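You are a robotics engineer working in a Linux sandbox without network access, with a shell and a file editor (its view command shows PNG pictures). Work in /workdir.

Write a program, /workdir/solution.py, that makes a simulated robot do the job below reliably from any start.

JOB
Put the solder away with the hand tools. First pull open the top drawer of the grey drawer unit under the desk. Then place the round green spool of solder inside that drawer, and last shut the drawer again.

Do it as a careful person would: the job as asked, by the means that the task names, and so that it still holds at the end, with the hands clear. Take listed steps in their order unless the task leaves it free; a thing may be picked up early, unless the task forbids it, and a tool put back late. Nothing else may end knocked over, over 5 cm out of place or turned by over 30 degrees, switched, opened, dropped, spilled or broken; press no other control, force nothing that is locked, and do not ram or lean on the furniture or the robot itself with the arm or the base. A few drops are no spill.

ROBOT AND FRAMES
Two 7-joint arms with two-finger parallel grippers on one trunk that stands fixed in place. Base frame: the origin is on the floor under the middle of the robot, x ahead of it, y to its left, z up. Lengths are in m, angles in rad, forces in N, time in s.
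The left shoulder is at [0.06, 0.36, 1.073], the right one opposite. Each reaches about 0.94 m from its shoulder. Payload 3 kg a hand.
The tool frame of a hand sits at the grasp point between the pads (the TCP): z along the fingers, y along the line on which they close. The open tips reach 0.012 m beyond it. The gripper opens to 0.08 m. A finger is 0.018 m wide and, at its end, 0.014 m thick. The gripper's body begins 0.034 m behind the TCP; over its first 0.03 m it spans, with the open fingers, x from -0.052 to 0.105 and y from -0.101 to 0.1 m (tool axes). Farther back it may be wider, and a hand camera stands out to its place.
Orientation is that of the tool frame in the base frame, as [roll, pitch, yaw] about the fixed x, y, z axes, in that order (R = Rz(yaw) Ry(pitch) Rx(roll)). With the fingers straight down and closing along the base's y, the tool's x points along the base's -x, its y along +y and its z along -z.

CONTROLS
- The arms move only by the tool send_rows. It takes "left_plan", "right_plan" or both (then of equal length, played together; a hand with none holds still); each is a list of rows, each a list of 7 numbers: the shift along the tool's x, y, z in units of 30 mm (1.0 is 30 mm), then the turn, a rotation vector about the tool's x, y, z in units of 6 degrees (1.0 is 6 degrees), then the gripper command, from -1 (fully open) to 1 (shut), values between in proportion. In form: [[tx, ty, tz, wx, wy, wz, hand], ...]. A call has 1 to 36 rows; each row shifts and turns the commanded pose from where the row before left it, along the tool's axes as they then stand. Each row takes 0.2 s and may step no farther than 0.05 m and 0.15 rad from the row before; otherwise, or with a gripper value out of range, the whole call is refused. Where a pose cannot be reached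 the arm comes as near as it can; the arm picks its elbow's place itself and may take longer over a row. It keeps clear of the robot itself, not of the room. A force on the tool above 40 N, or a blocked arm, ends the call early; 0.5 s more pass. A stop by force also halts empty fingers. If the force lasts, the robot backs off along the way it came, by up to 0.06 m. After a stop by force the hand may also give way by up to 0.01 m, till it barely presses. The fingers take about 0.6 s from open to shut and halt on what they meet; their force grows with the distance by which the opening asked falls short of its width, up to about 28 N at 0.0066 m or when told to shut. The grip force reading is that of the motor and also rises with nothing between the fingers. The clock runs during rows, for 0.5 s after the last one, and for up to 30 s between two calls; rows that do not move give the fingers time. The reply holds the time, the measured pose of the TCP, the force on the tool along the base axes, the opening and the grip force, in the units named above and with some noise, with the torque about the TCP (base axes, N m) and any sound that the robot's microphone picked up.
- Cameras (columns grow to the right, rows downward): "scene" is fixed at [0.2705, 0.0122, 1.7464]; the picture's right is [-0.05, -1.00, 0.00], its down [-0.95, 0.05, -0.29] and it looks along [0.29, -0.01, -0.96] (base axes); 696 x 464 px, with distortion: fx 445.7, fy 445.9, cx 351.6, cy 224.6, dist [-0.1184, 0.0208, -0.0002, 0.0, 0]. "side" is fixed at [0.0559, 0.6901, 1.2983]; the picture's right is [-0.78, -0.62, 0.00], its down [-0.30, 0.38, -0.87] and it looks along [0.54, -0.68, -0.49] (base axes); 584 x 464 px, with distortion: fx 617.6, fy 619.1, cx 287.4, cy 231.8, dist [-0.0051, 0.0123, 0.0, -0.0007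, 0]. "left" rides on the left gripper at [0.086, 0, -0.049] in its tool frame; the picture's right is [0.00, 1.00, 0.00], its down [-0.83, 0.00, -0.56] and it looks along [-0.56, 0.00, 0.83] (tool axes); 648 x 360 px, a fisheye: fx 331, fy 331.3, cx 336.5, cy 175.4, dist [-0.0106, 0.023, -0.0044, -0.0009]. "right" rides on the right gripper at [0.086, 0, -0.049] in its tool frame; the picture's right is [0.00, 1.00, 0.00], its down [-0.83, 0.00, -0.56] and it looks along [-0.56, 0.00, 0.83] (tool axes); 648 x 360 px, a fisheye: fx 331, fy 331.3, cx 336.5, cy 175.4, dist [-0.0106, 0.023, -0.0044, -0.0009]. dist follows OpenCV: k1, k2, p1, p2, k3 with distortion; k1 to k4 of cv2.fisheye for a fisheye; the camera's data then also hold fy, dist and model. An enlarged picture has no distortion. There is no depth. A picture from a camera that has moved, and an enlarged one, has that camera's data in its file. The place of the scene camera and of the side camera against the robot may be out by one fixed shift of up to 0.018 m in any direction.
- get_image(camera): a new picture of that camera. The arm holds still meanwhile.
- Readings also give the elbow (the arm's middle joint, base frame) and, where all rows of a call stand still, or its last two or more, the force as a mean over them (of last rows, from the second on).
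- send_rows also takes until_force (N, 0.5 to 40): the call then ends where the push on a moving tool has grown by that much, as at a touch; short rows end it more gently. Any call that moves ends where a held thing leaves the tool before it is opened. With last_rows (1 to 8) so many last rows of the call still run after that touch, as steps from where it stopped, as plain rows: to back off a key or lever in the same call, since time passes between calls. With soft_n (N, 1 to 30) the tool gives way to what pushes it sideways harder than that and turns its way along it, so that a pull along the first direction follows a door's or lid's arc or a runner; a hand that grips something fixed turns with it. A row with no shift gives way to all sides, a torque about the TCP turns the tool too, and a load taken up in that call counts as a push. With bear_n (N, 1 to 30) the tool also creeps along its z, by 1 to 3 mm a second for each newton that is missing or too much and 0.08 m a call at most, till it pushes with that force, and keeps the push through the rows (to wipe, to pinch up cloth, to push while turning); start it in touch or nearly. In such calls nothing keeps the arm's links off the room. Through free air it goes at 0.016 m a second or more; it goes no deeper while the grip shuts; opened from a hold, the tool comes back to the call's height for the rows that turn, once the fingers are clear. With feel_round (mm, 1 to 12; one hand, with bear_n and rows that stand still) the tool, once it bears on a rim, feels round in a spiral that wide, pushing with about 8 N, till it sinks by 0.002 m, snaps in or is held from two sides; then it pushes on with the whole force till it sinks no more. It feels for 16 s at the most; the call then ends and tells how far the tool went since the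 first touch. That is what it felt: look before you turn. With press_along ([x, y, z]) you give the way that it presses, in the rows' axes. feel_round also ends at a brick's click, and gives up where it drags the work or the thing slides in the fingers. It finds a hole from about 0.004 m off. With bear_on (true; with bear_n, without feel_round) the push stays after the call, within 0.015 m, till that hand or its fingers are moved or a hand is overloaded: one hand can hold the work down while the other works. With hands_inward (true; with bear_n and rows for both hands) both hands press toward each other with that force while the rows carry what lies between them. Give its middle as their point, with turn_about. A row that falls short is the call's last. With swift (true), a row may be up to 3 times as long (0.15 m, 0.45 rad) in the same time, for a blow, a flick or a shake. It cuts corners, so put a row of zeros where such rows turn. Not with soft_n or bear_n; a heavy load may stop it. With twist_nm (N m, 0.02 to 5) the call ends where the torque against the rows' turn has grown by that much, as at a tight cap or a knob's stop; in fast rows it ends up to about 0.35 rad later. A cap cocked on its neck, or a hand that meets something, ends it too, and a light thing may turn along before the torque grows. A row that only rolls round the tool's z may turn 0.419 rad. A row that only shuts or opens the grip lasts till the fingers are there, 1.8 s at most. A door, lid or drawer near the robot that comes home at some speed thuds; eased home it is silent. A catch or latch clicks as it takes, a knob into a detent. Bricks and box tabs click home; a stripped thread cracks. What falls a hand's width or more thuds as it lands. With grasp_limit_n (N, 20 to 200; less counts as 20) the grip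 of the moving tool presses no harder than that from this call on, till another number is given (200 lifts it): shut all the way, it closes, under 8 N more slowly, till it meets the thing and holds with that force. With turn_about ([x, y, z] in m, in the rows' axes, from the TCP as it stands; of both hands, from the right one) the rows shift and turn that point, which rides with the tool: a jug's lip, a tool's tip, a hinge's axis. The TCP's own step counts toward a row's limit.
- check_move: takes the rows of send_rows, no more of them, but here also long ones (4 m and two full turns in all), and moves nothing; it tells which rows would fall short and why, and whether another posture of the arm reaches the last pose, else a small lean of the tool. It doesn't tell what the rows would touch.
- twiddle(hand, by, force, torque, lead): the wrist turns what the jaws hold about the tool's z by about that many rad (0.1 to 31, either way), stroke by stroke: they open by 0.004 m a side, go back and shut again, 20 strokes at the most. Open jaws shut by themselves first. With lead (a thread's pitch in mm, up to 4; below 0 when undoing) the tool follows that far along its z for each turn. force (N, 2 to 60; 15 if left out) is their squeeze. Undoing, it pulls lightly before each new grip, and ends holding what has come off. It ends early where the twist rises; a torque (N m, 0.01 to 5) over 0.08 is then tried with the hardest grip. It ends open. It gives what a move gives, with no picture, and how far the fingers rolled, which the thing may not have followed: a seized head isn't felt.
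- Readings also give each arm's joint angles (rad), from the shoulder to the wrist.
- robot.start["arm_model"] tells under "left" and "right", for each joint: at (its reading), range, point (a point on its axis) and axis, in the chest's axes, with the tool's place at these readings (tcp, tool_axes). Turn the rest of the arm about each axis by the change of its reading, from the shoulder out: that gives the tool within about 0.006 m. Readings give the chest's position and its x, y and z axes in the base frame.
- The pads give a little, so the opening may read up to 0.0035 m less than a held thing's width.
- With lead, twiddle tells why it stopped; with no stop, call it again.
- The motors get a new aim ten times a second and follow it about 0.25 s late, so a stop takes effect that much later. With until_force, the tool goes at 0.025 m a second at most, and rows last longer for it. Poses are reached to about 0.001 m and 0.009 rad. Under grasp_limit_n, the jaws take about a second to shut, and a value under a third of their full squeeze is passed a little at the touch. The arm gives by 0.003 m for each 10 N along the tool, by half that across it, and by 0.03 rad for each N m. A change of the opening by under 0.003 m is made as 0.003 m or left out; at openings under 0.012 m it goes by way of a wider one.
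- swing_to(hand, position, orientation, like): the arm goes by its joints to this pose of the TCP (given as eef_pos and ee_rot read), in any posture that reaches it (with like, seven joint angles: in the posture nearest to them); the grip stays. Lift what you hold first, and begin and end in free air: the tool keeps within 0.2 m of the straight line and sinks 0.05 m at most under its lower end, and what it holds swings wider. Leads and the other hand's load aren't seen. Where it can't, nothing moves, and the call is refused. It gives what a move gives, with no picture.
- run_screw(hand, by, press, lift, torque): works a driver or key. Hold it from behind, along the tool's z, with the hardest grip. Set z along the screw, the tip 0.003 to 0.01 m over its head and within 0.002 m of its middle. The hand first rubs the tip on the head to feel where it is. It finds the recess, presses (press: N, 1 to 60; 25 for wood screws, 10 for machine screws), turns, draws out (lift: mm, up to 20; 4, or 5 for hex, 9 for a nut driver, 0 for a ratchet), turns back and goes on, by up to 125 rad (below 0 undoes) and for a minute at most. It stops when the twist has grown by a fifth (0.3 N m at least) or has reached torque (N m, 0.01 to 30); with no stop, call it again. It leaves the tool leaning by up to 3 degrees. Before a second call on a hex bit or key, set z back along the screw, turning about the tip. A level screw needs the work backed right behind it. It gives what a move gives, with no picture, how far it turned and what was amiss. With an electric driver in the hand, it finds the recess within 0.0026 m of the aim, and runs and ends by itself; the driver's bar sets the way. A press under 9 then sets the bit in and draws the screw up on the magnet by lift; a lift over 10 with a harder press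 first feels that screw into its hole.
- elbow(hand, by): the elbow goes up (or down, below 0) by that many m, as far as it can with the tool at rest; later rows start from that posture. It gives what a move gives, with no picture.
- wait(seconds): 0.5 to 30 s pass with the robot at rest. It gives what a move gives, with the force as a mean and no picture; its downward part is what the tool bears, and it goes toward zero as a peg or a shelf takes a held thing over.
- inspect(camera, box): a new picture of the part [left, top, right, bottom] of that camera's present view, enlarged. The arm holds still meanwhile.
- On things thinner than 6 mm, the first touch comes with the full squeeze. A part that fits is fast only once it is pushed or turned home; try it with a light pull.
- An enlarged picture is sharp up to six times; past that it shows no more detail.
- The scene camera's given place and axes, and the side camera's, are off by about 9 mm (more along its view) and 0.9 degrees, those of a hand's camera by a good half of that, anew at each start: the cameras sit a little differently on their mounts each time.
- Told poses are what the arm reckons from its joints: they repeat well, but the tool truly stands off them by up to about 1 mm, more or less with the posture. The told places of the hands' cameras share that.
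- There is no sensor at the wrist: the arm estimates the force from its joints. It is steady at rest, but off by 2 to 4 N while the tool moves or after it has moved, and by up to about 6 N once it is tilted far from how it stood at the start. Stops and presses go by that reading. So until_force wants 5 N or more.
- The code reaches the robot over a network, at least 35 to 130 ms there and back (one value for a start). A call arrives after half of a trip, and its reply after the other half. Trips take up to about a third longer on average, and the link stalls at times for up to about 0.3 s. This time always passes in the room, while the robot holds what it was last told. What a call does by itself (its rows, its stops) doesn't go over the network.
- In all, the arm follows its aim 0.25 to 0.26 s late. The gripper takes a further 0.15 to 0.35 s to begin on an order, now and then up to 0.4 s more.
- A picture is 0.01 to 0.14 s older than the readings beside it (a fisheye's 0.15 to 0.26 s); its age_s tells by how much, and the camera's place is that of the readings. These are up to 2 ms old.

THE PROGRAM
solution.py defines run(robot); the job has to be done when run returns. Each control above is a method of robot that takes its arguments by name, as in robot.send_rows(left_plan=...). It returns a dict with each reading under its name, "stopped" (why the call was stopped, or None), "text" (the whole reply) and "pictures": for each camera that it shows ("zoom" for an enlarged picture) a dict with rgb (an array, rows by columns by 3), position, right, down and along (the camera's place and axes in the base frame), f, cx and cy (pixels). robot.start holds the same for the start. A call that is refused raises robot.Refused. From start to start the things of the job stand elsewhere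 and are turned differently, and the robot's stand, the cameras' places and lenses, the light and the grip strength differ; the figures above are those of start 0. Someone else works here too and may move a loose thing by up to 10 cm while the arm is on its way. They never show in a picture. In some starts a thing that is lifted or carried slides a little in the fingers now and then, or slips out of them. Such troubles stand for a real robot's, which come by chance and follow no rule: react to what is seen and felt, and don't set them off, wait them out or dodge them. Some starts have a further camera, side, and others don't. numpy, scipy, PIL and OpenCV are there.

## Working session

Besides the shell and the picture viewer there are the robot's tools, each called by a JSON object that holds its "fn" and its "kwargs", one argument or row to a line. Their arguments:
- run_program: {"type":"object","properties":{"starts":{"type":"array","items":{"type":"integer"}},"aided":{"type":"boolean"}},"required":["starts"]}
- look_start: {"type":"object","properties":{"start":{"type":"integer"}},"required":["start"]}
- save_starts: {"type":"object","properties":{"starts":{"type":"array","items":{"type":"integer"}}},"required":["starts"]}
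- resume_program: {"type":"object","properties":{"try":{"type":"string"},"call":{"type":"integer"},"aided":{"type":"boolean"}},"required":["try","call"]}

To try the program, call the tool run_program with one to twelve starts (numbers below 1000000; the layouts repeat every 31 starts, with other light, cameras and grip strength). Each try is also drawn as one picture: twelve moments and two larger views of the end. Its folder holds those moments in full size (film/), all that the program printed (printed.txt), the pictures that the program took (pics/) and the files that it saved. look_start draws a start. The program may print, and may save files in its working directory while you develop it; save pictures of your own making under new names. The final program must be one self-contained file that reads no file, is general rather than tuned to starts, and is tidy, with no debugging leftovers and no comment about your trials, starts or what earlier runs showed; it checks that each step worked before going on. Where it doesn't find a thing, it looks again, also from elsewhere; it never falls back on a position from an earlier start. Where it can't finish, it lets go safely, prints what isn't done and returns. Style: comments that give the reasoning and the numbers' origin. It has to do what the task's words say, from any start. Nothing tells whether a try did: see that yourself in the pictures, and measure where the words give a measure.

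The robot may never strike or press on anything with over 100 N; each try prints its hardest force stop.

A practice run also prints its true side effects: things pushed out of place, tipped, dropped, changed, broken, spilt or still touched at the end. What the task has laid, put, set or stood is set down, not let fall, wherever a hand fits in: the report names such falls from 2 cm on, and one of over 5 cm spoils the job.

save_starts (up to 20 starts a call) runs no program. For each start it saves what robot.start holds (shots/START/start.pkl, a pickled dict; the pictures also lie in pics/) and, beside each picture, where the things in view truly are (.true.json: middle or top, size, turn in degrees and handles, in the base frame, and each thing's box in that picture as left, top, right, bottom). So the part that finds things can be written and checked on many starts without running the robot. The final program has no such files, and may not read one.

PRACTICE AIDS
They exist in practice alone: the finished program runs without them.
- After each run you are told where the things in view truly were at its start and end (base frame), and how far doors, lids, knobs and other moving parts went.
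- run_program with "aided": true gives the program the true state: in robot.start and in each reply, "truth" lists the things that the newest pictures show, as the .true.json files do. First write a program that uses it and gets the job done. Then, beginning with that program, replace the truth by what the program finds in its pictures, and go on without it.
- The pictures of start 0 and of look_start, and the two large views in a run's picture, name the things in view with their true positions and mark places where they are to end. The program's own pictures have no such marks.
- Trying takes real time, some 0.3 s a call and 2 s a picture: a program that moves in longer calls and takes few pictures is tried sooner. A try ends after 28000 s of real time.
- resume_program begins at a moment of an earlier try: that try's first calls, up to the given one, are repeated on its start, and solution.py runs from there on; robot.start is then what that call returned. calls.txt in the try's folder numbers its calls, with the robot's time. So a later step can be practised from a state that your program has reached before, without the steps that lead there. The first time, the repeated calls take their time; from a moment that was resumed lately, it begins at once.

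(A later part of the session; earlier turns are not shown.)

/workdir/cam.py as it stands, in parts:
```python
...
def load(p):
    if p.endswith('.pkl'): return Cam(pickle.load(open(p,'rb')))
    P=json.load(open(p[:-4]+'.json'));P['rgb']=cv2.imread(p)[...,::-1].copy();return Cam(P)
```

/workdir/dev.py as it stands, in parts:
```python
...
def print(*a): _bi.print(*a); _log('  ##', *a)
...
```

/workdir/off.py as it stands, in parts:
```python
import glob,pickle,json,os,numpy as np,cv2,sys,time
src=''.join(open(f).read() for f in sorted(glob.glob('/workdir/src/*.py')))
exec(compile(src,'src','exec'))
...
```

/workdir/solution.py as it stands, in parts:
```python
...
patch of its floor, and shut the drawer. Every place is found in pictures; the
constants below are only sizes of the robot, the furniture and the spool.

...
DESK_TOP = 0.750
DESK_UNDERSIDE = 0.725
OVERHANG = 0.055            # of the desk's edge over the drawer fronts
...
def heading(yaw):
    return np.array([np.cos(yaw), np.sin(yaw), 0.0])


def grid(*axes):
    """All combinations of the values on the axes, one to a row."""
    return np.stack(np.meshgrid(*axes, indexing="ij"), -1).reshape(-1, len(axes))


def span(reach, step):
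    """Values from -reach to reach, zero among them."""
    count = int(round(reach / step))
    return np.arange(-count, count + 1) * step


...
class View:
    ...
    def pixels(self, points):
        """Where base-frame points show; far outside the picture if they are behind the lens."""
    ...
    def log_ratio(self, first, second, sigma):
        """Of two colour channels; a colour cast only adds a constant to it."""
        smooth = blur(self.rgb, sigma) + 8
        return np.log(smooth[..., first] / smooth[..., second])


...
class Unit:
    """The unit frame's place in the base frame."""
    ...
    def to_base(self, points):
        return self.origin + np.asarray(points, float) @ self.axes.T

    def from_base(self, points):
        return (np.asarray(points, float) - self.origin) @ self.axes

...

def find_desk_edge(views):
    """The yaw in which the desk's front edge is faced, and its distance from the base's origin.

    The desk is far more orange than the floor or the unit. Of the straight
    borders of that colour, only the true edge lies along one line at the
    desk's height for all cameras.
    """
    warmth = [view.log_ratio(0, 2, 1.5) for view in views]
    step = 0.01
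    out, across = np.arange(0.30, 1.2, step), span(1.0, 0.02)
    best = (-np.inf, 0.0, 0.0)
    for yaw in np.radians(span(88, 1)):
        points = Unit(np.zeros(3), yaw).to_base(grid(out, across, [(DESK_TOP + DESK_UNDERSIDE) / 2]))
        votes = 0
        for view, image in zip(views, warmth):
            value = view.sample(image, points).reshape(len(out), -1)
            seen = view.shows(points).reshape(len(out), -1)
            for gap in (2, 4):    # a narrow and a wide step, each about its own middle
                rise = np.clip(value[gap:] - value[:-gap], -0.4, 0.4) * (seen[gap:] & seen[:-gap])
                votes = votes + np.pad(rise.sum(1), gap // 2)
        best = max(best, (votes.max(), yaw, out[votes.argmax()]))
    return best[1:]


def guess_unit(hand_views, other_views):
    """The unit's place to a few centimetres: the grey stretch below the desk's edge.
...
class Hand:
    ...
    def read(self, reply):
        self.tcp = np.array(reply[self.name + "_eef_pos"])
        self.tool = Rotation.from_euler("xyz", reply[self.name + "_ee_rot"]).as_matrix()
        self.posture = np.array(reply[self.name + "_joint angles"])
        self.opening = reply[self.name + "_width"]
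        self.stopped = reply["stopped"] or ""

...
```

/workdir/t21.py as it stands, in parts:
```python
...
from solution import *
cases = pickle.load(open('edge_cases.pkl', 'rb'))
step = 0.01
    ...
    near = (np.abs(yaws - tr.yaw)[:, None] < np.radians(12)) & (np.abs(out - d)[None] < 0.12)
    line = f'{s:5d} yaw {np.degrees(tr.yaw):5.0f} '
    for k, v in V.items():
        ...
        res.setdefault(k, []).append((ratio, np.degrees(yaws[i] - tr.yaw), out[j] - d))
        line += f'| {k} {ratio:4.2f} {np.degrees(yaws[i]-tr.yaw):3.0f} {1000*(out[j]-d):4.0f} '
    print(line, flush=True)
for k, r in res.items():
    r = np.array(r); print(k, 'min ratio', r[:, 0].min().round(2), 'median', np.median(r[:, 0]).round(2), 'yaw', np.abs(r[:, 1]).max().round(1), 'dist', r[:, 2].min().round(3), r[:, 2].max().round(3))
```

View /workdir/v/m880.png

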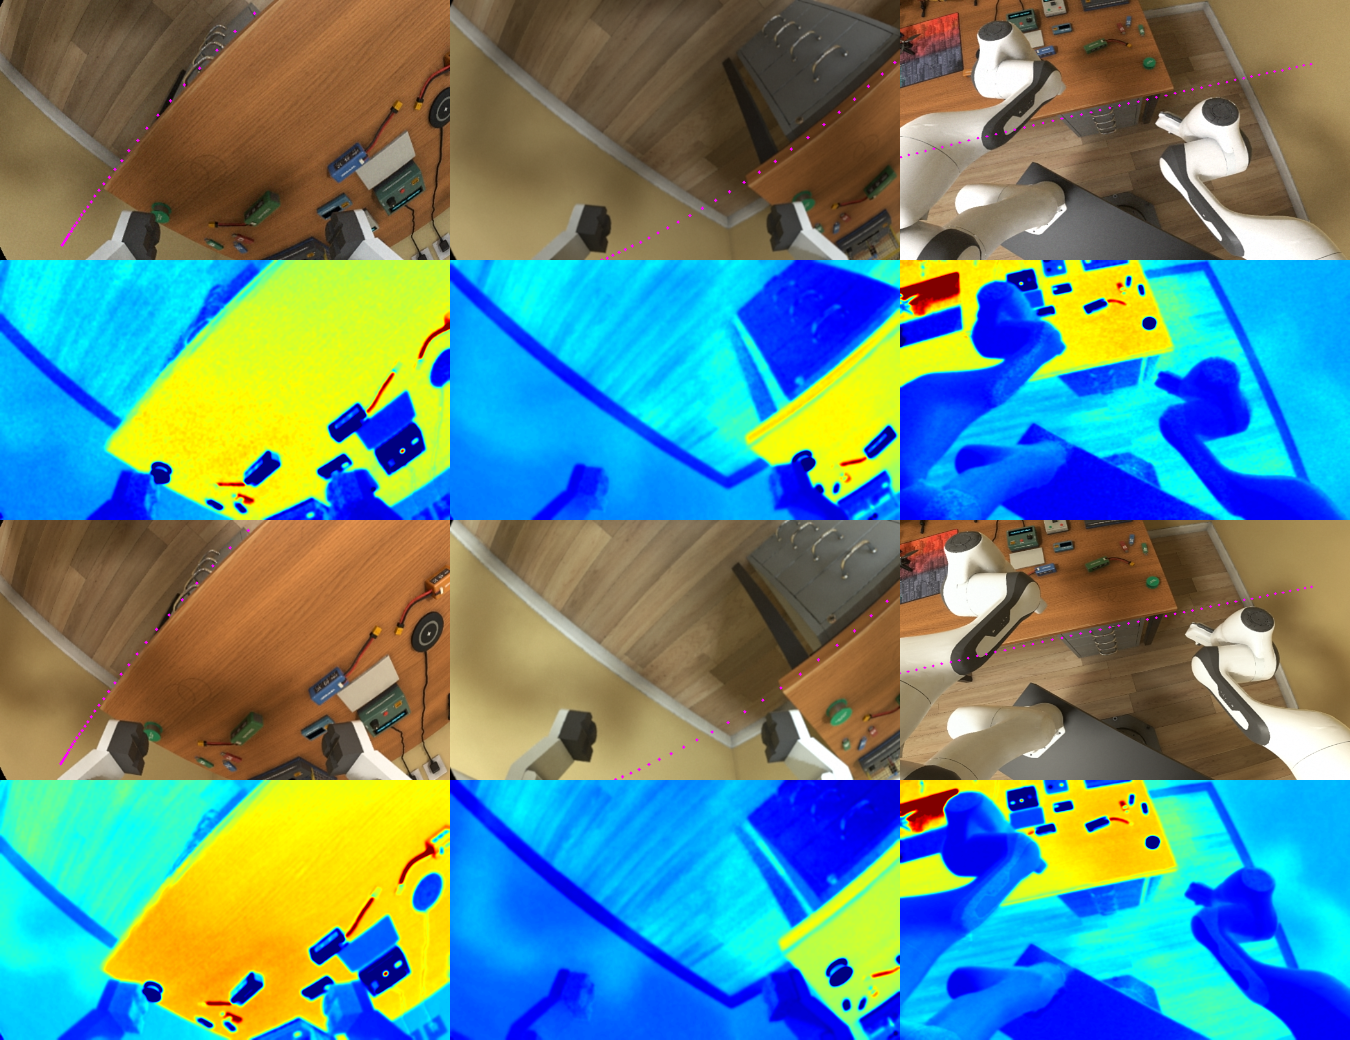

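```bash
cd /workdir && cat > t22.py <<'EOF'
import pickle, sys
import numpy as np
from solution import *
cases = pickle.load(open('edge_cases.pkl', 'rb'))
step = 0.01
out, across = np.arange(0.30, 1.2, step), span(1.0, 0.02)
yaws = np.radians(span(88, 1))
def feats(view):
    rg = view.log_ratio(0, 1, 1.5); n = np.percentile(rg, 5)
    return {'rg': (rg, .25), 'a': (np.maximum(rg - n, 0.2), .25), 'b': (np.maximum(rg - n, 0.3), .25), 'c': (np.clip(rg - n, 0.25, 0.5), 1), 'd': (np.clip(rg, 0.25, 0.5), 1)}
res = {}
for s, hv, sc, tr in cases:
    views = hv + [sc]
    ims = [feats(v) for v in views]
    V = {k: np.zeros((len(yaws), len(out))) for k in ims[0]}
    for i, yaw in enumerate(yaws):
        pts = Unit(np.zeros(3), yaw).to_base(grid(out, across, [(DESK_TOP + DESK_UNDERSIDE) / 2]))
        for v, fs in zip(views, ims):
            uv = v.pixels(pts); co = [uv[..., 1], uv[..., 0]]
            seen = (map_coordinates(v.clear, co, order=0, mode='constant') > 0).reshape(len(out), -1)
            for k, (im, c) in fs.items():
                a = map_coordinates(im, co, order=1, mode='nearest').reshape(len(out), -1)
                for gap in (2, 4):
                    V[k][i] += np.pad((np.clip(a[gap:] - a[:-gap], -c, c) * (seen[gap:] & seen[:-gap])).sum(1), gap // 2)
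    d = tr.origin @ heading(tr.yaw) - OVERHANG
    near = (np.abs(yaws - tr.yaw)[:, None] < np.radians(25))  & (np.abs(out - d)[None] < 0.15)
    line = f'{s:5d} yaw {np.degrees(tr.yaw):5.0f} '
    for k, v in V.items():
        i, j = np.unravel_index(np.where(near, v, -1e9).argmax(), v.shape)
        ratio = v[near].max() / v[~near].max()
        res.setdefault(k, []).append((ratio, np.degrees(yaws[i] - tr.yaw), out[j] - d))
        line += f'| {k} {ratio:4.2f} {np.degrees(yaws[i]-tr.yaw):3.0f} {1000*(out[j]-d):4.0f} '
    if abs(tr.yaw) > 0.1: print(line, flush=True)
for k, r in res.items():
    r = np.array(r); print(k, 'min ratio', r[:, 0].min().round(2), 'median', np.median(r[:, 0]).round(2), 'yaw', np.abs(r[:, 1]).max().round(1), 'dist', r[:, 2].min().round(3), r[:, 2].max().round(3))
EOF
time python t22.py
```

```text
   10 yaw   -45 | rg 3.60   2    5 | a 3.43   1   -5 | b 2.35   1   -5 | c 3.35   1   -5 | d 3.08   1   -5 
   12 yaw    45 | rg 2.32   0   -5 | a 2.13  -1    5 | b 1.40  -2   25 | c 2.22  -1    5 | d 2.43  -1   -5 
   41 yaw   -45 | rg 5.17   1   -5 | a 5.43   1   -5 | b 4.61   1   -5 | c 5.46   1   -5 | d 5.93   1   -5 
   43 yaw    45 | rg 1.66  -3    5 | a 2.21   0   15 | b 1.83   0   25 | c 2.59   0   15 | d 2.44   0   15 
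  167 yaw    45 | rg 1.47  -2    5 | a 1.64   1   25 | b 1.30   0   35 | c 2.03   1   25 | d 2.20   1   25 
  632 yaw    45 | rg 1.71  -3    5 | a 1.79   2   15 | b 1.52   1   25 | c 1.99   0   25 | d 2.08   2   15 
  661 yaw   -45 | rg 4.21   0   -5 | a 4.68   0   -5 | b 4.30   0   -5 | c 4.74   0   -5 | d 4.72   0   -5 
  663 yaw    45 | rg 2.97   0   -5 | a 3.97   0   -5 | b 1.87  -2    5 | c 3.62  -1    5 | d 3.67  -2    5 
  692 yaw   -45 | rg 3.60   1   -5 | a 4.69   1   -5 | b 4.01   1   -5 | c 4.50   1   -5 | d 4.30   1   -5 
  694 yaw    45 | rg 2.03   0   -5 | a 2.69   0   -5 | b 1.98  -1    5 | c 2.53   0   -5 | d 2.96   0   -5 
  723 yaw   -45 | rg 2.37   3   -5 | a 3.42   1  -15 | b 4.05   1  -15 | c 3.97   1  -15 | d 3.73   1  -15 
  725 yaw    45 | rg 2.72   0   -5 | a 2.54  -2    5 | b 1.42  -2    5 | c 2.77  -2    5 | d 3.05  -2    5 
  754 yaw   -45 | rg 3.19   2   -5 | a 3.23   2   -5 | b 3.28   0  -15 | c 3.23   0  -15 | d 3.39   2   -5 
  756 yaw    45 | rg 2.29  -1    5 | a 2.16  -1    5 | b 1.27  -4   15 | c 2.29  -2    5 | d 2.39  -2    5 
  787 yaw    45 | rg 1.99  -1   -5 | a 2.70  -1   -5 | b 1.59  -1   15 | c 2.50  -2   -5 | d 2.19  -3   -5 
  818 yaw    45 | rg 3.15   0   -5 | a 4.23   0   -5 | b 2.90  -1   -5 | c 3.86  -1   -5 | d 3.45  -1   -5 
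  849 yaw    45 | rg 2.25  -2    5 | a 2.38  -2    5 | b 1.90  -1   25 | c 2.20  -2   15 | d 2.26  -2   15 
  880 yaw    45 | rg 1.39  -3   15 | a 1.76   0   15 | b 1.39   0   25 | c 1.98   0   25 | d 1.98   0   25 
  911 yaw    45 | rg 2.06  -1   -5 | a 2.24  -1    5 | b 1.97   0   15 | c 2.23   1   15 | d 2.37  -1    5 
  942 yaw    45 | rg 1.92   1   -5 | a 1.94   1   -5 | b 1.65  -1    5 | c 1.73  -1    5 | d 1.93  -1    5 
rg min ratio 1.39 median 3.12 yaw 3.0 dist -0.015 0.015
a min ratio 1.64 median 3.43 yaw 2.0 dist -0.015 0.025
b min ratio 1.18 median 2.42 yaw 4.0 dist -0.015 0.035
c min ratio 1.73 median 3.52 yaw 2.0 dist -0.015 0.035
d min ratio 1.93 median 3.49 yaw 3.0 dist -0.015 0.025
real	2m14.280s
user	2m10.536s
sys	0m0.597s
```

```bash
cd /workdir && grep -n "def find_desk_edge" -A 24 src/*.py | head -30; python - <<'EOF'
import glob
f=[f for f in glob.glob('src/*.py') if 'def find_desk_edge' in open(f).read()][0]
s=open(f).read()
old=s[s.index('    The desk is far more orange than the floor or the unit.'):s.index('    step = 0.01\n    out, across')]
new='''    The desk is far redder than the floor or the unit. Of the straight borders
    of that colour, only the true edge lies along one line at the desk's height
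    for all cameras.
    """
    # Red over green, on the log scale, is 0.5 higher on the desk than on the greys that every picture has,
    # and 0.2 at most on the walls. Steps below that, such as the skirting's, get no vote.
    redness = [view.log_ratio(0, 1, 1.5) for view in views]
    redness = [np.maximum(image, np.percentile(image, 5) + 0.2) for image in redness]
'''
s=s.replace(old,new).replace('for view, image in zip(views, warmth):','for view, image in zip(views, redness):').replace('value[:-gap], -0.4, 0.4)','value[:-gap], -0.25, 0.25)')
open(f,'w').write(s)
EOF
cat src/*.py > solution.py; diff final_v2.py solution.py
cat > t23.py <<'EOF'
import pickle
import numpy as np
import solution as N, final_v2 as O
cases = pickle.load(open('edge_cases.pkl', 'rb'))
E = []
for s, hv, sc, tr in cases:
    row = []
    for M in (O, N):
        g = M.guess_unit(hv, [sc])
        row += [*(tr.from_base(g.origin)[:2] * 1000), np.degrees(g.yaw - tr.yaw)]
    E.append(row)
    if abs(tr.yaw) > 0.1 or np.abs(row[3:5]).max() > 25: print(s, np.round(row).astype(int), flush=True)
E = np.abs(E); print('max', E.max(0).round(), 'median', np.median(E, 0).round(1))
EOF
time python t23.py
```

```text
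src/30_unit.py:28:def find_desk_edge(views):
src/30_unit.py-29-    """The yaw in which the desk's front edge is faced, and its distance from the base's origin.
src/30_unit.py-30-
src/30_unit.py-31-    The desk is far more orange than the floor or the unit. Of the straight
src/30_unit.py-32-    borders of that colour, only the true edge lies along one line at the
src/30_unit.py-33-    desk's height for all cameras.
src/30_unit.py-34-    """
src/30_unit.py-35-    warmth = [view.log_ratio(0, 2, 1.5) for view in views]
src/30_unit.py-36-    step = 0.01
src/30_unit.py-37-    out, across = np.arange(0.30, 1.2, step), span(1.0, 0.02)
src/30_unit.py-38-    best = (-np.inf, 0.0, 0.0)
src/30_unit.py-39-    for yaw in np.radians(span(88, 1)):
src/30_unit.py-40-        points = Unit(np.zeros(3), yaw).to_base(grid(out, across, [(DESK_TOP + DESK_UNDERSIDE) / 2]))
src/30_unit.py-41-        votes = 0
src/30_unit.py-42-        for view, image in zip(views, warmth):
src/30_unit.py-43-            value = view.sample(image, points).reshape(len(out), -1)
src/30_unit.py-44-            seen = view.shows(points).reshape(len(out), -1)
src/30_unit.py-45-            for gap in (2, 4):    # a narrow and a wide step, each about its own middle
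src/30_unit.py-46-                rise = np.clip(value[gap:] - value[:-gap], -0.4, 0.4) * (seen[gap:] & seen[:-gap])
src/30_unit.py-47-                votes = votes + np.pad(rise.sum(1), gap // 2)
src/30_unit.py-48-        best = max(best, (votes.max(), yaw, out[votes.argmax()]))
src/30_unit.py-49-    return best[1:]
src/30_unit.py-50-
src/30_unit.py-51-
src/30_unit.py-52-def guess_unit(hand_views, other_views):
291,293c291,293
<     The desk is far more orange than the floor or the unit. Of the straight
<     borders of that colour, only the true edge lies along one line at the
<     desk's height for all cameras.
---
>     The desk is far redder than the floor or the unit. Of the straight borders
>     of that colour, only the true edge lies along one line at the desk's height
>     for all cameras.
295c295,298
<     warmth = [view.log_ratio(0, 2, 1.5) for view in views]
---
>     # Red over green, on the log scale, is 0.5 higher on the desk than on the greys that every picture has,
>     # and 0.2 at most on the walls. Steps below that, such as the skirting's, get no vote.
>     redness = [view.log_ratio(0, 1, 1.5) for view in views]
>     redness = [np.maximum(image, np.percentile(image, 5) + 0.2) for image in redness]
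302c305
<         for view, image in zip(views, warmth):
---
>         for view, image in zip(views, redness):
306c309
<                 rise = np.clip(value[gap:] - value[:-gap], -0.4, 0.4) * (seen[gap:] & seen[:-gap])
---
>                 rise = np.clip(value[gap:] - value[:-gap], -0.25, 0.25) * (seen[gap:] & seen[:-gap])
10 [ 5 -2  2 -5  4  1]
12 [-3  2  1  4  7 -1]
41 [-5  4  1 -5  4  1]
43 [ 2  3 -3 15  0  0]
167 [-1910  -745   -90    27     3     1]
632 [-330 -475  -90   18    5    2]
661 [-5 -1  0 -5 -1  0]
663 [-5  0  0 -5  0  0]
692 [-5  4  1 -5  4  1]
694 [ 3  5 -2 -5 10  0]
723 [ -5  -8   3 -15  -7   1]
725 [-3 -8  1  3 -5 -2]
754 [ 5 -2  2 -6  8  2]
756 [ 4  7 -1  4  7 -1]
787 [-6  8 -1 -6  8 -1]
818 [-5  0  0 -5  0  0]
849 [ 3 -5 -2  3 -5 -2]
880 [-1323  -695   -91    15    20     0]
911 [-5  0  0  4  7 -1]
942 [-3 -8  1 -3 -8  1]
max [1910.  745.   91.   27.   20.    2.] median [5. 6. 1. 5. 5. 1.]
real	1m50.215s
user	1m46.757s
sys	0m1.180s
```

```bash
cd /workdir && awk 'length>120' solution.py; python -m py_compile solution.py && cp solution.py final_v3.py && md5sum solution.py
```

```text
d0bf7e247a9373b818fd55b49300e7dc  solution.py
```

{"fn": "run_program", "kwargs": {
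  "starts": [880,787,849,942,973,1004,1035,1066,723,754,785,816]
}}

```text
start 880: the program ran to its end; ended at 171 s after 71 calls; force stops 0; side effects: none; picture: runs/043_start880/film.png
truly, at the start (base frame, m): top drawer unit drawer middle [0.661, 0.548, 0.523], slid to 0.0 (shut 0.0, open 0.415); solder spool middle [0.807, 0.334, 0.763], turned -22.0 degrees; flight pack middle [0.637, 0.757, 0.768], turned 139.0 degrees; blue pack minus lead middle [0.564, 0.809, 0.761]; blue pack plus lead middle [0.568, 0.816, 0.761]; blue pack plug middle [0.511, 0.839, 0.754], turned 69.0 degrees
truly, at the end (base frame, m): top drawer unit drawer middle [0.661, 0.548, 0.523], slid to -0.0 (shut 0.0, open 0.415); solder spool middle [0.708, 0.525, 0.495], turned 8.0 degrees
truly, parts that move: top drawer unit drawer slides from 0 (shut) to 415 (open) mm: 0 at the start, 0 to 371.2 on the way, -0 at the end; second drawer unit drawer slides from 0 (shut) to 415 (open) mm: 0 at the start, 0 to 0 on the way, 0 at the end; third drawer unit drawer slides from 0 (shut) to 415 (open) mm: 0 at the start, 0 to 0 on the way, 0 at the end; thrust stand throttle turns from 0 (shut) to 180 (open) degrees: 0 at the start, 0 to 0 on the way, 0 at the end
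Done: the spool is in the top drawer, and the drawer is shut.

start 787: the program ran to its end; ended at 171 s after 71 calls; force stops 0; side effects: none; picture: runs/043_start787/film.png
truly, at the start (base frame, m): top drawer unit drawer middle [0.661, 0.548, 0.523], slid to 0.0 (shut 0.0, open 0.415); solder spool middle [0.807, 0.334, 0.763], turned -22.0 degrees
truly, at the end (base frame, m): top drawer unit drawer middle [0.661, 0.548, 0.523], slid to -0.0 (shut 0.0, open 0.415); solder spool middle [0.707, 0.52, 0.495], turned 10.0 degrees
truly, parts that move: top drawer unit drawer slides from 0 (shut) to 415 (open) mm: 0 at the start, 0 to 371.7 on the way, -0 at the end; second drawer unit drawer slides from 0 (shut) to 415 (open) mm: 0 at the start, 0 to 0 on the way, 0 at the end; third drawer unit drawer slides from 0 (shut) to 415 (open) mm: 0 at the start, 0 to 0 on the way, 0 at the end; thrust stand throttle turns from 0 (shut) to 180 (open) degrees: 0 at the start, 0 to 0 on the way, 0 at the end
Done: the spool is in the top drawer, and the drawer is shut.

start 849: the program ran to its end; ended at 178 s after 71 calls; force stops 0; side effects: none; picture: runs/043_start849/film.png
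truly, at the start (base frame, m): top drawer unit drawer middle [0.661, 0.548, 0.523], slid to 0.0 (shut 0.0, open 0.415); solder spool middle [0.807, 0.334, 0.763], turned -22.0 degrees; flight pack middle [0.637, 0.757, 0.768], turned 139.0 degrees; blue pack minus lead middle [0.564, 0.809, 0.761]; blue pack plus lead middle [0.568, 0.816, 0.761]; blue pack plug middle [0.511, 0.839, 0.754], turned 69.0 degrees; flight pack middle [0.774, 0.583, 0.768], turned -31.0 degrees; orange pack plug middle [0.5, 0.901, 0.754], turned -94.0 degrees; orange pack plus lead middle [0.441, 0.913, 0.761]
truly, at the end (base frame, m): top drawer unit drawer middle [0.661, 0.548, 0.523], slid to -0.0 (shut 0.0, open 0.415); solder spool middle [0.711, 0.519, 0.495], turned 14.0 degrees
truly, parts that move: top drawer unit drawer slides from 0 (shut) to 415 (open) mm: 0 at the start, 0 to 372 on the way, -0 at the end; second drawer unit drawer slides from 0 (shut) to 415 (open) mm: 0 at the start, 0 to 0 on the way, 0 at the end; third drawer unit drawer slides from 0 (shut) to 415 (open) mm: 0 at the start, 0 to 0 on the way, 0 at the end; thrust stand throttle turns from 0 (shut) to 180 (open) degrees: 0 at the start, 0 to 0 on the way, 0 at the end
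Done: the spool is in the top drawer, and the drawer is shut.

start 942: the program ran to its end; ended at 171 s after 71 calls; force stops 0; side effects: none; picture: runs/043_start942/film.png
truly, at the start (base frame, m): top drawer unit drawer middle [0.661, 0.548, 0.523], slid to 0.0 (shut 0.0, open 0.415); solder spool middle [0.807, 0.334, 0.763], turned -22.0 degrees; flight pack middle [0.637, 0.757, 0.768], turned 139.0 degrees; blue pack minus lead middle [0.564, 0.809, 0.761]; blue pack plus lead middle [0.568, 0.816, 0.761]; flight pack middle [0.774, 0.583, 0.768], turned -31.0 degrees; blue pack plug middle [0.511, 0.839, 0.754], turned 69.0 degrees
truly, at the end (base frame, m): top drawer unit drawer middle [0.661, 0.548, 0.523], slid to -0.0 (shut 0.0, open 0.415); solder spool middle [0.71, 0.522, 0.495], turned 14.0 degrees
truly, parts that move: top drawer unit drawer slides from 0 (shut) to 415 (open) mm: 0 at the start, 0 to 372.4 on the way, -0 at the end; second drawer unit drawer slides from 0 (shut) to 415 (open) mm: 0 at the start, 0 to 0 on the way, 0 at the end; third drawer unit drawer slides from 0 (shut) to 415 (open) mm: 0 at the start, 0 to 0 on the way, 0 at the end; thrust stand throttle turns from 0 (shut) to 180 (open) degrees: 0 at the start, 0 to 0 on the way, 0 at the end
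Done: the spool is in the top drawer, and the drawer is shut.

start 973: the program ran to its end; ended at 176 s after 71 calls; force stops 0; side effects: none; picture: runs/043_start973/film.png
truly, at the start (base frame, m): top drawer unit drawer middle [0.661, 0.548, 0.523], slid to 0.0 (shut 0.0, open 0.415); solder spool middle [0.807, 0.334, 0.763], turned -22.0 degrees; flight pack middle [0.637, 0.757, 0.768], turned 139.0 degrees; blue pack minus lead middle [0.564, 0.809, 0.761]; blue pack plus lead middle [0.568, 0.816, 0.761]; blue pack plug middle [0.511, 0.839, 0.754], turned 69.0 degrees
truly, at the end (base frame, m): top drawer unit drawer middle [0.661, 0.548, 0.523], slid to -0.0 (shut 0.0, open 0.415); solder spool middle [0.707, 0.517, 0.495], turned 24.0 degrees
truly, parts that move: top drawer unit drawer slides from 0 (shut) to 415 (open) mm: 0 at the start, 0 to 373.9 on the way, -0 at the end; second drawer unit drawer slides from 0 (shut) to 415 (open) mm: 0 at the start, 0 to 0 on the way, 0 at the end; third drawer unit drawer slides from 0 (shut) to 415 (open) mm: 0 at the start, 0 to 0 on the way, 0 at the end; thrust stand throttle turns from 0 (shut) to 180 (open) degrees: 0 at the start, 0 to 0 on the way, 0 at the end
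Done: the spool is in the top drawer, and the drawer is shut.

start 1004: the program ran to its end; ended at 169 s after 71 calls; force stops 0; side effects: none; picture: runs/043_start1004/film.png
truly, at the start (base frame, m): top drawer unit drawer middle [0.661, 0.548, 0.523], slid to 0.0 (shut 0.0, open 0.415); solder spool middle [0.807, 0.334, 0.763], turned -22.0 degrees; blue pack minus lead middle [0.564, 0.809, 0.761]; blue pack plug middle [0.511, 0.839, 0.754], turned 69.0 degrees; blue pack plus lead middle [0.568, 0.816, 0.761]; flight pack middle [0.637, 0.757, 0.768], turned 139.0 degrees; orange pack plus lead middle [0.441, 0.913, 0.761]; orange pack plug middle [0.5, 0.901, 0.754], turned -94.0 degrees; orange pack minus lead middle [0.445, 0.92, 0.761]; flight pack middle [0.774, 0.583, 0.768], turned -31.0 degrees; flight pack middle [0.383, 0.974, 0.768], turned -52.0 degrees
truly, at the end (base frame, m): top drawer unit drawer middle [0.661, 0.548, 0.523], slid to -0.0 (shut 0.0, open 0.415); solder spool middle [0.708, 0.516, 0.495], turned 14.0 degrees
truly, parts that move: top drawer unit drawer slides from 0 (shut) to 415 (open) mm: 0 at the start, 0 to 371.8 on the way, -0 at the end; second drawer unit drawer slides from 0 (shut) to 415 (open) mm: 0 at the start, 0 to 0 on the way, 0 at the end; third drawer unit drawer slides from 0 (shut) to 415 (open) mm: 0 at the start, 0 to 0 on the way, 0 at the end; thrust stand throttle turns from 0 (shut) to 180 (open) degrees: 0 at the start, 0 to 0 on the way, 0 at the end
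Done: the spool is in the top drawer, and the drawer is shut.

start 1035: the program ran to its end; ended at 175 s after 73 calls; force stops 0; side effects: none; picture: runs/043_start1035/film.png
truly, at the start (base frame, m): top drawer unit drawer middle [0.661, 0.548, 0.523], slid to 0.0 (shut 0.0, open 0.415); solder spool middle [0.807, 0.335, 0.763], turned -22.0 degrees
truly, at the end (base frame, m): top drawer unit drawer middle [0.661, 0.548, 0.523], slid to -0.0 (shut 0.0, open 0.415); solder spool middle [0.708, 0.518, 0.495], turned 11.0 degrees
truly, parts that move: top drawer unit drawer slides from 0 (shut) to 415 (open) mm: 0 at the start, 0 to 372.1 on the way, -0 at the end; second drawer unit drawer slides from 0 (shut) to 415 (open) mm: 0 at the start, 0 to 0 on the way, 0 at the end; third drawer unit drawer slides from 0 (shut) to 415 (open) mm: 0 at the start, 0 to 0 on the way, 0 at the end; thrust stand throttle turns from 0 (shut) to 180 (open) degrees: 0 at the start, 0 to 0 on the way, 0 at the end
Done: the spool is in the top drawer, and the drawer is shut.

start 1066: the program ran to its end; ended at 180 s after 76 calls; force stops 0; side effects: none; picture: runs/043_start1066/film.png
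truly, at the start (base frame, m): top drawer unit drawer middle [0.661, 0.548, 0.523], slid to 0.0 (shut 0.0, open 0.415); solder spool middle [0.807, 0.334, 0.763], turned -22.0 degrees; flight pack middle [0.637, 0.757, 0.768], turned 139.0 degrees; flight pack middle [0.774, 0.583, 0.768], turned -31.0 degrees; blue pack minus lead middle [0.564, 0.809, 0.761]; blue pack plus lead middle [0.568, 0.816, 0.761]; blue pack plug middle [0.511, 0.839, 0.754], turned 69.0 degrees; green pack plus lead middle [0.844, 0.521, 0.761]; green pack minus lead middle [0.85, 0.525, 0.761]; green pack plug middle [0.858, 0.466, 0.754], turned 177.0 degrees
truly, at the end (base frame, m): top drawer unit drawer middle [0.661, 0.548, 0.523], slid to -0.0 (shut 0.0, open 0.415); solder spool middle [0.709, 0.519, 0.495], turned 24.0 degrees
truly, parts that move: top drawer unit drawer slides from 0 (shut) to 415 (open) mm: 0 at the start, 0 to 372.2 on the way, -0 at the end; second drawer unit drawer slides from 0 (shut) to 415 (open) mm: 0 at the start, 0 to 0 on the way, 0 at the end; third drawer unit drawer slides from 0 (shut) to 415 (open) mm: 0 at the start, 0 to 0 on the way, 0 at the end; thrust stand throttle turns from 0 (shut) to 180 (open) degrees: 0 at the start, 0 to 0 on the way, 0 at the end; erase button slides from 0 (shut) to 1 (open) mm: -0 at the start, -0 to -0 on the way, -0 at the end
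Done: the spool is in the top drawer, and the drawer is shut.

start 723: the program ran to its end; ended at 175 s after 73 calls; force stops 0; side effects: none; picture: runs/043_start723/film.png
truly, at the start (base frame, m): top drawer unit drawer middle [0.69, -0.661, 0.523], slid to 0.0 (shut 0.0, open 0.415); solder spool middle [0.448, -0.708, 0.763], turned 123.0 degrees
truly, at the end (base frame, m): top drawer unit drawer middle [0.69, -0.661, 0.523], slid to -0.0 (shut 0.0, open 0.415); solder spool middle [0.662, -0.703, 0.495], turned 120.0 degrees
truly, parts that move: top drawer unit drawer slides from 0 (shut) to 415 (open) mm: 0 at the start, 0 to 371.6 on the way, -0 at the end; second drawer unit drawer slides from 0 (shut) to 415 (open) mm: 0 at the start, 0 to 0 on the way, 0 at the end; third drawer unit drawer slides from 0 (shut) to 415 (open) mm: 0 at the start, 0 to 0 on the way, 0 at the end
Done: the spool is in the top drawer, and the drawer is shut.

start 754: the program ran to its end; ended at 200 s after 86 calls; force stops 0; side effects: none; picture: runs/043_start754/film.png
truly, at the start (base frame, m): top drawer unit drawer middle [0.69, -0.661, 0.523], slid to 0.0 (shut 0.0, open 0.415); solder spool middle [0.448, -0.708, 0.763], turned 123.0 degrees
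truly, at the end (base frame, m): top drawer unit drawer middle [0.69, -0.661, 0.523], slid to -0.0 (shut 0.0, open 0.415); solder spool middle [0.662, -0.712, 0.495], turned 102.0 degrees
truly, parts that move: top drawer unit drawer slides from 0 (shut) to 415 (open) mm: 0 at the start, 0 to 370.9 on the way, -0 at the end; second drawer unit drawer slides from 0 (shut) to 415 (open) mm: 0 at the start, 0 to 0 on the way, 0 at the end; third drawer unit drawer slides from 0 (shut) to 415 (open) mm: 0 at the start, 0 to 0 on the way, 0 at the end
Done: the spool is in the top drawer, and the drawer is shut.

start 785: the program ran to its end; ended at 173 s after 73 calls; force stops 0; side effects: none; picture: runs/043_start785/film.png
truly, at the start (base frame, m): top drawer unit drawer middle [0.69, -0.661, 0.523], slid to 0.0 (shut 0.0, open 0.415); solder spool middle [0.448, -0.708, 0.763], turned 123.0 degrees; flight pack middle [0.725, -0.774, 0.768], turned -121.0 degrees; green pack plug middle [0.608, -0.858, 0.754], turned 87.0 degrees; green pack plus lead middle [0.663, -0.844, 0.761]; green pack minus lead middle [0.666, -0.85, 0.761]
truly, at the end (base frame, m): top drawer unit drawer middle [0.69, -0.661, 0.523], slid to -0.0 (shut 0.0, open 0.415); solder spool middle [0.659, -0.707, 0.495], turned 110.0 degrees
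truly, parts that move: top drawer unit drawer slides from 0 (shut) to 415 (open) mm: 0 at the start, 0 to 371.6 on the way, -0 at the end; second drawer unit drawer slides from 0 (shut) to 415 (open) mm: 0 at the start, 0 to 0 on the way, 0 at the end; third drawer unit drawer slides from 0 (shut) to 415 (open) mm: 0 at the start, 0 to 0 on the way, 0 at the end
Done: the spool is in the top drawer, and the drawer is shut.

start 816: the program ran to its end; ended at 171 s after 73 calls; force stops 0; side effects: none; picture: runs/043_start816/film.png
truly, at the start (base frame, m): top drawer unit drawer middle [0.69, -0.661, 0.523], slid to 0.0 (shut 0.0, open 0.415); solder spool middle [0.448, -0.708, 0.763], turned 123.0 degrees; green pack plug middle [0.607, -0.858, 0.754], turned 87.0 degrees; flight pack middle [0.725, -0.774, 0.768], turned -121.0 degrees; green pack plus lead middle [0.663, -0.844, 0.761]; green pack minus lead middle [0.666, -0.85, 0.761]
truly, at the end (base frame, m): top drawer unit drawer middle [0.69, -0.661, 0.523], slid to -0.0 (shut 0.0, open 0.415); solder spool middle [0.665, -0.704, 0.495], turned 110.0 degrees
truly, parts that move: top drawer unit drawer slides from 0 (shut) to 415 (open) mm: 0 at the start, 0 to 371.7 on the way, -0 at the end; second drawer unit drawer slides from 0 (shut) to 415 (open) mm: 0 at the start, 0 to 0 on the way, 0 at the end; third drawer unit drawer slides from 0 (shut) to 415 (open) mm: 0 at the start, 0 to 0 on the way, 0 at the end
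Done: the spool is in the top drawer, and the drawer is shut.
```

{"fn": "run_program", "kwargs": {
  "starts": [7000,7001,7002,7003,7004,7005,7006,7007,7008,7009,7010,7011]
}}

```text
start 7000: the program ran to its end; ended at 199 s after 85 calls; force stops 0; side effects: none; picture: runs/044_start7000/film.png
truly, at the start (base frame, m): top drawer unit drawer middle [0.905, -0.08, 0.523], slid to 0.0 (shut 0.0, open 0.415); solder spool middle [0.9, -0.225, 0.763], turned 150.0 degrees
truly, at the end (base frame, m): top drawer unit drawer middle [0.905, -0.08, 0.523], slid to -0.0 (shut 0.0, open 0.415); solder spool middle [0.915, -0.132, 0.495], turned 125.0 degrees
truly, parts that move: top drawer unit drawer slides from 0 (shut) to 415 (open) mm: 0 at the start, 0 to 372.3 on the way, -0 at the end; second drawer unit drawer slides from 0 (shut) to 415 (open) mm: 0 at the start, 0 to 0 on the way, 0 at the end; third drawer unit drawer slides from 0 (shut) to 415 (open) mm: 0 at the start, 0 to 0 on the way, 0 at the end; thrust stand throttle turns from 0 (shut) to 180 (open) degrees: 0 at the start, 0 to 0 on the way, 0 at the end; erase button slides from 0 (shut) to 1 (open) mm: -0 at the start, -0 to -0 on the way, -0 at the end
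Done: the spool is in the top drawer, and the drawer is shut.

start 7001: the program ran to its end; ended at 181 s after 71 calls; force stops 0; side effects: none; picture: runs/044_start7001/film.png
truly, at the start (base frame, m): top drawer unit drawer middle [0.855, 0.02, 0.523], slid to 0.0 (shut 0.0, open 0.415); solder spool middle [0.701, -0.16, 0.763], turned 5.0 degrees; flight pack middle [0.986, 0.185, 0.768], turned 94.0 degrees; blue pack minus lead middle [0.971, 0.274, 0.761]; blue pack plus lead middle [0.978, 0.275, 0.761]; blue pack plug middle [0.955, 0.332, 0.754], turned 24.0 degrees; flight pack middle [0.96, -0.035, 0.768], turned -76.0 degrees; orange pack plug middle [0.991, 0.383, 0.754], turned -139.0 degrees; orange pack plus lead middle [0.958, 0.434, 0.761]; orange pack minus lead middle [0.965, 0.436, 0.761]
truly, at the end (base frame, m): top drawer unit drawer middle [0.855, 0.02, 0.523], slid to -0.0 (shut 0.0, open 0.415); solder spool middle [0.869, -0.03, 0.495], turned -24.0 degrees
truly, parts that move: top drawer unit drawer slides from 0 (shut) to 415 (open) mm: 0 at the start, 0 to 372.3 on the way, -0 at the end; second drawer unit drawer slides from 0 (shut) to 415 (open) mm: 0 at the start, 0 to 0 on the way, 0 at the end; third drawer unit drawer slides from 0 (shut) to 415 (open) mm: 0 at the start, 0 to 0 on the way, 0 at the end
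Done: the spool is in the top drawer, and the drawer is shut.

start 7002: the program ran to its end; ended at 157 s after 69 calls; force stops 0; side effects: none; picture: runs/044_start7002/film.png
truly, at the start (base frame, m): top drawer unit drawer middle [0.905, -0.08, 0.523], slid to 0.0 (shut 0.0, open 0.415); solder spool middle [0.809, -0.328, 0.763], turned -175.0 degrees
truly, at the end (base frame, m): top drawer unit drawer middle [0.905, -0.08, 0.523], slid to -0.0 (shut 0.0, open 0.415); solder spool middle [0.916, -0.132, 0.495], turned 172.0 degrees
truly, parts that move: top drawer unit drawer slides from 0 (shut) to 415 (open) mm: 0 at the start, 0 to 371.8 on the way, -0 at the end; second drawer unit drawer slides from 0 (shut) to 415 (open) mm: 0 at the start, 0 to 0 on the way, 0 at the end; third drawer unit drawer slides from 0 (shut) to 415 (open) mm: 0 at the start, 0 to 0 on the way, 0 at the end
Done: the spool is in the top drawer, and the drawer is shut.

start 7003: the program ran to its end; ended at 158 s after 69 calls; force stops 0; side effects: none; picture: runs/044_start7003/film.png
truly, at the start (base frame, m): top drawer unit drawer middle [0.905, -0.08, 0.523], slid to 0.0 (shut 0.0, open 0.415); solder spool middle [0.773, -0.292, 0.763], turned -129.0 degrees
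truly, at the end (base frame, m): top drawer unit drawer middle [0.905, -0.08, 0.523], slid to -0.0 (shut 0.0, open 0.415); solder spool middle [0.916, -0.135, 0.495], turned -144.0 degrees
truly, parts that move: top drawer unit drawer slides from 0 (shut) to 415 (open) mm: 0 at the start, 0 to 371.3 on the way, -0 at the end; second drawer unit drawer slides from 0 (shut) to 415 (open) mm: 0 at the start, 0 to 0 on the way, 0 at the end; third drawer unit drawer slides from 0 (shut) to 415 (open) mm: 0 at the start, 0 to 0 on the way, 0 at the end
Done: the spool is in the top drawer, and the drawer is shut.

start 7004: the program ran to its end; ended at 161 s after 69 calls; force stops 0; side effects: none; picture: runs/044_start7004/film.png
truly, at the start (base frame, m): top drawer unit drawer middle [0.855, -0.08, 0.523], slid to 0.0 (shut 0.0, open 0.415); solder spool middle [0.72, -0.354, 0.763], turned -26.0 degrees
truly, at the end (base frame, m): top drawer unit drawer middle [0.855, -0.08, 0.523], slid to -0.0 (shut 0.0, open 0.415); solder spool middle [0.871, -0.134, 0.495], turned -37.0 degrees
truly, parts that move: top drawer unit drawer slides from 0 (shut) to 415 (open) mm: 0 at the start, 0 to 370.4 on the way, -0 at the end; second drawer unit drawer slides from 0 (shut) to 415 (open) mm: 0 at the start, 0 to 0 on the way, 0 at the end; third drawer unit drawer slides from 0 (shut) to 415 (open) mm: 0 at the start, 0 to 0 on the way, 0 at the end
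Done: the spool is in the top drawer, and the drawer is shut.

start 7005: the program ran to its end; ended at 156 s after 69 calls; force stops 0; side effects: none; picture: runs/044_start7005/film.png
truly, at the start (base frame, m): top drawer unit drawer middle [0.855, -0.03, 0.523], slid to 0.0 (shut 0.0, open 0.415); solder spool middle [0.7, -0.211, 0.763], turned -95.0 degrees
truly, at the end (base frame, m): top drawer unit drawer middle [0.855, -0.03, 0.523], slid to -0.0 (shut 0.0, open 0.415); solder spool middle [0.87, -0.084, 0.495], turned -118.0 degrees
truly, parts that move: top drawer unit drawer slides from 0 (shut) to 415 (open) mm: 0 at the start, 0 to 372 on the way, -0 at the end; second drawer unit drawer slides from 0 (shut) to 415 (open) mm: 0 at the start, 0 to 0 on the way, 0 at the end; third drawer unit drawer slides from 0 (shut) to 415 (open) mm: 0 at the start, 0 to 0 on the way, 0 at the end
Done: the spool is in the top drawer, and the drawer is shut.

start 7006: the program ran to its end; ended at 206 s after 87 calls; force stops 0; side effects: none; picture: runs/044_start7006/film.png
truly, at the start (base frame, m): top drawer unit drawer middle [0.905, -0.03, 0.523], slid to 0.0 (shut 0.0, open 0.415); solder spool middle [0.822, 0.005, 0.763], turned -99.0 degrees
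truly, at the end (base frame, m): top drawer unit drawer middle [0.905, -0.03, 0.523], slid to -0.0 (shut 0.0, open 0.415); solder spool middle [0.914, -0.084, 0.495], turned -85.0 degrees
truly, parts that move: top drawer unit drawer slides from 0 (shut) to 415 (open) mm: 0 at the start, 0 to 371.2 on the way, -0 at the end; second drawer unit drawer slides from 0 (shut) to 415 (open) mm: 0 at the start, 0 to 0 on the way, 0 at the end; third drawer unit drawer slides from 0 (shut) to 415 (open) mm: 0 at the start, 0 to 0 on the way, 0 at the end
Done: the spool is in the top drawer, and the drawer is shut.

start 7007: the program ran to its end; ended at 152 s after 67 calls; force stops 0; side effects: hex key was pushed out of place; solder spool was dropped, not set down; solder spool was let fall 28 cm into its place; picture: runs/044_start7007/film.png
truly, at the start (base frame, m): top drawer unit drawer middle [0.905, -0.03, 0.523], slid to 0.0 (shut 0.0, open 0.415); solder spool middle [0.753, -0.069, 0.763], turned -121.0 degrees
truly, at the end (base frame, m): top drawer unit drawer middle [0.905, -0.03, 0.523], slid to -0.0 (shut 0.0, open 0.415); solder spool middle [1.003, -0.14, 0.495], turned -55.0 degrees
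truly, parts that move: top drawer unit drawer slides from 0 (shut) to 415 (open) mm: 0 at the start, 0 to 370.2 on the way, -0 at the end; second drawer unit drawer slides from 0 (shut) to 415 (open) mm: 0 at the start, 0 to 0 on the way, 0 at the end; third drawer unit drawer slides from 0 (shut) to 415 (open) mm: 0 at the start, 0 to 0 on the way, 0 at the end
Done: the spool is in the top drawer, and the drawer is shut.

start 7008: the program ran to its end; ended at 214 s after 99 calls; force stops 0; side effects: none; picture: runs/044_start7008/film.png
truly, at the start (base frame, m): top drawer unit drawer middle [0.905, 0.02, 0.523], slid to 0.0 (shut 0.0, open 0.415); solder spool middle [0.819, -0.216, 0.763], turned -146.0 degrees
truly, at the end (base frame, m): top drawer unit drawer middle [0.905, 0.02, 0.523], slid to -0.0 (shut 0.0, open 0.415); solder spool middle [0.917, -0.032, 0.495], turned -177.0 degrees
truly, parts that move: top drawer unit drawer slides from 0 (shut) to 415 (open) mm: 0 at the start, 0 to 371.1 on the way, -0 at the end; second drawer unit drawer slides from 0 (shut) to 415 (open) mm: 0 at the start, 0 to 0 on the way, 0 at the end; third drawer unit drawer slides from 0 (shut) to 415 (open) mm: 0 at the start, 0 to 0 on the way, 0 at the end
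Done: the spool is in the top drawer, and the drawer is shut.

start 7009: the program ran to its end; ended at 223 s after 93 calls; force stops 0; side effects: none; picture: runs/044_start7009/film.png
truly, at the start (base frame, m): top drawer unit drawer middle [0.855, 0.02, 0.523], slid to 0.0 (shut 0.0, open 0.415); solder spool middle [0.813, 0.038, 0.763], turned -161.0 degrees; green pack plug middle [0.936, -0.177, 0.754], turned 132.0 degrees; green pack plus lead middle [0.965, -0.128, 0.761]; green pack minus lead middle [0.972, -0.13, 0.761]
truly, at the end (base frame, m): top drawer unit drawer middle [0.855, 0.02, 0.523], slid to -0.0 (shut 0.0, open 0.415); solder spool middle [0.871, -0.032, 0.495], turned -149.0 degrees
truly, parts that move: top drawer unit drawer slides from 0 (shut) to 415 (open) mm: 0 at the start, 0 to 372.4 on the way, -0 at the end; second drawer unit drawer slides from 0 (shut) to 415 (open) mm: 0 at the start, 0 to 0 on the way, 0 at the end; third drawer unit drawer slides from 0 (shut) to 415 (open) mm: 0 at the start, 0 to 0 on the way, 0 at the end
Done: the spool is in the top drawer, and the drawer is shut.

start 7010: the program ran to its end; ended at 171 s after 75 calls; force stops 0; side effects: none; picture: runs/044_start7010/film.png
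truly, at the start (base frame, m): top drawer unit drawer middle [0.905, 0.02, 0.523], slid to 0.0 (shut 0.0, open 0.415); solder spool middle [0.76, -0.093, 0.763], turned 145.0 degrees
truly, at the end (base frame, m): top drawer unit drawer middle [0.905, 0.02, 0.523], slid to -0.0 (shut 0.0, open 0.415); solder spool middle [0.919, -0.035, 0.495], turned 112.0 degrees
truly, parts that move: top drawer unit drawer slides from 0 (shut) to 415 (open) mm: 0 at the start, 0 to 372.5 on the way, -0 at the end; second drawer unit drawer slides from 0 (shut) to 415 (open) mm: 0 at the start, 0 to 0 on the way, 0 at the end; third drawer unit drawer slides from 0 (shut) to 415 (open) mm: 0 at the start, 0 to 0 on the way, 0 at the end
Done: the spool is in the top drawer, and the drawer is shut.

start 7011: the program ran to its end; ended at 160 s after 69 calls; force stops 0; side effects: none; picture: runs/044_start7011/film.png
truly, at the start (base frame, m): top drawer unit drawer middle [0.905, -0.03, 0.523], slid to 0.0 (shut 0.0, open 0.415); solder spool middle [0.769, -0.122, 0.763], turned -83.0 degrees; blue pack minus lead middle [1.021, 0.224, 0.761]; blue pack plug middle [1.005, 0.282, 0.754], turned 24.0 degrees; blue pack plus lead middle [1.028, 0.226, 0.761]; flight pack middle [1.036, 0.135, 0.768], turned 94.0 degrees
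truly, at the end (base frame, m): top drawer unit drawer middle [0.905, -0.03, 0.523], slid to -0.0 (shut 0.0, open 0.415); solder spool middle [0.92, -0.083, 0.495], turned -109.0 degrees
truly, parts that move: top drawer unit drawer slides from 0 (shut) to 415 (open) mm: 0 at the start, 0 to 373 on the way, -0 at the end; second drawer unit drawer slides from 0 (shut) to 415 (open) mm: 0 at the start, 0 to 0 on the way, 0 at the end; third drawer unit drawer slides from 0 (shut) to 415 (open) mm: 0 at the start, 0 to 0 on the way, 0 at the end
Done: the spool is in the top drawer, and the drawer is shut.
```

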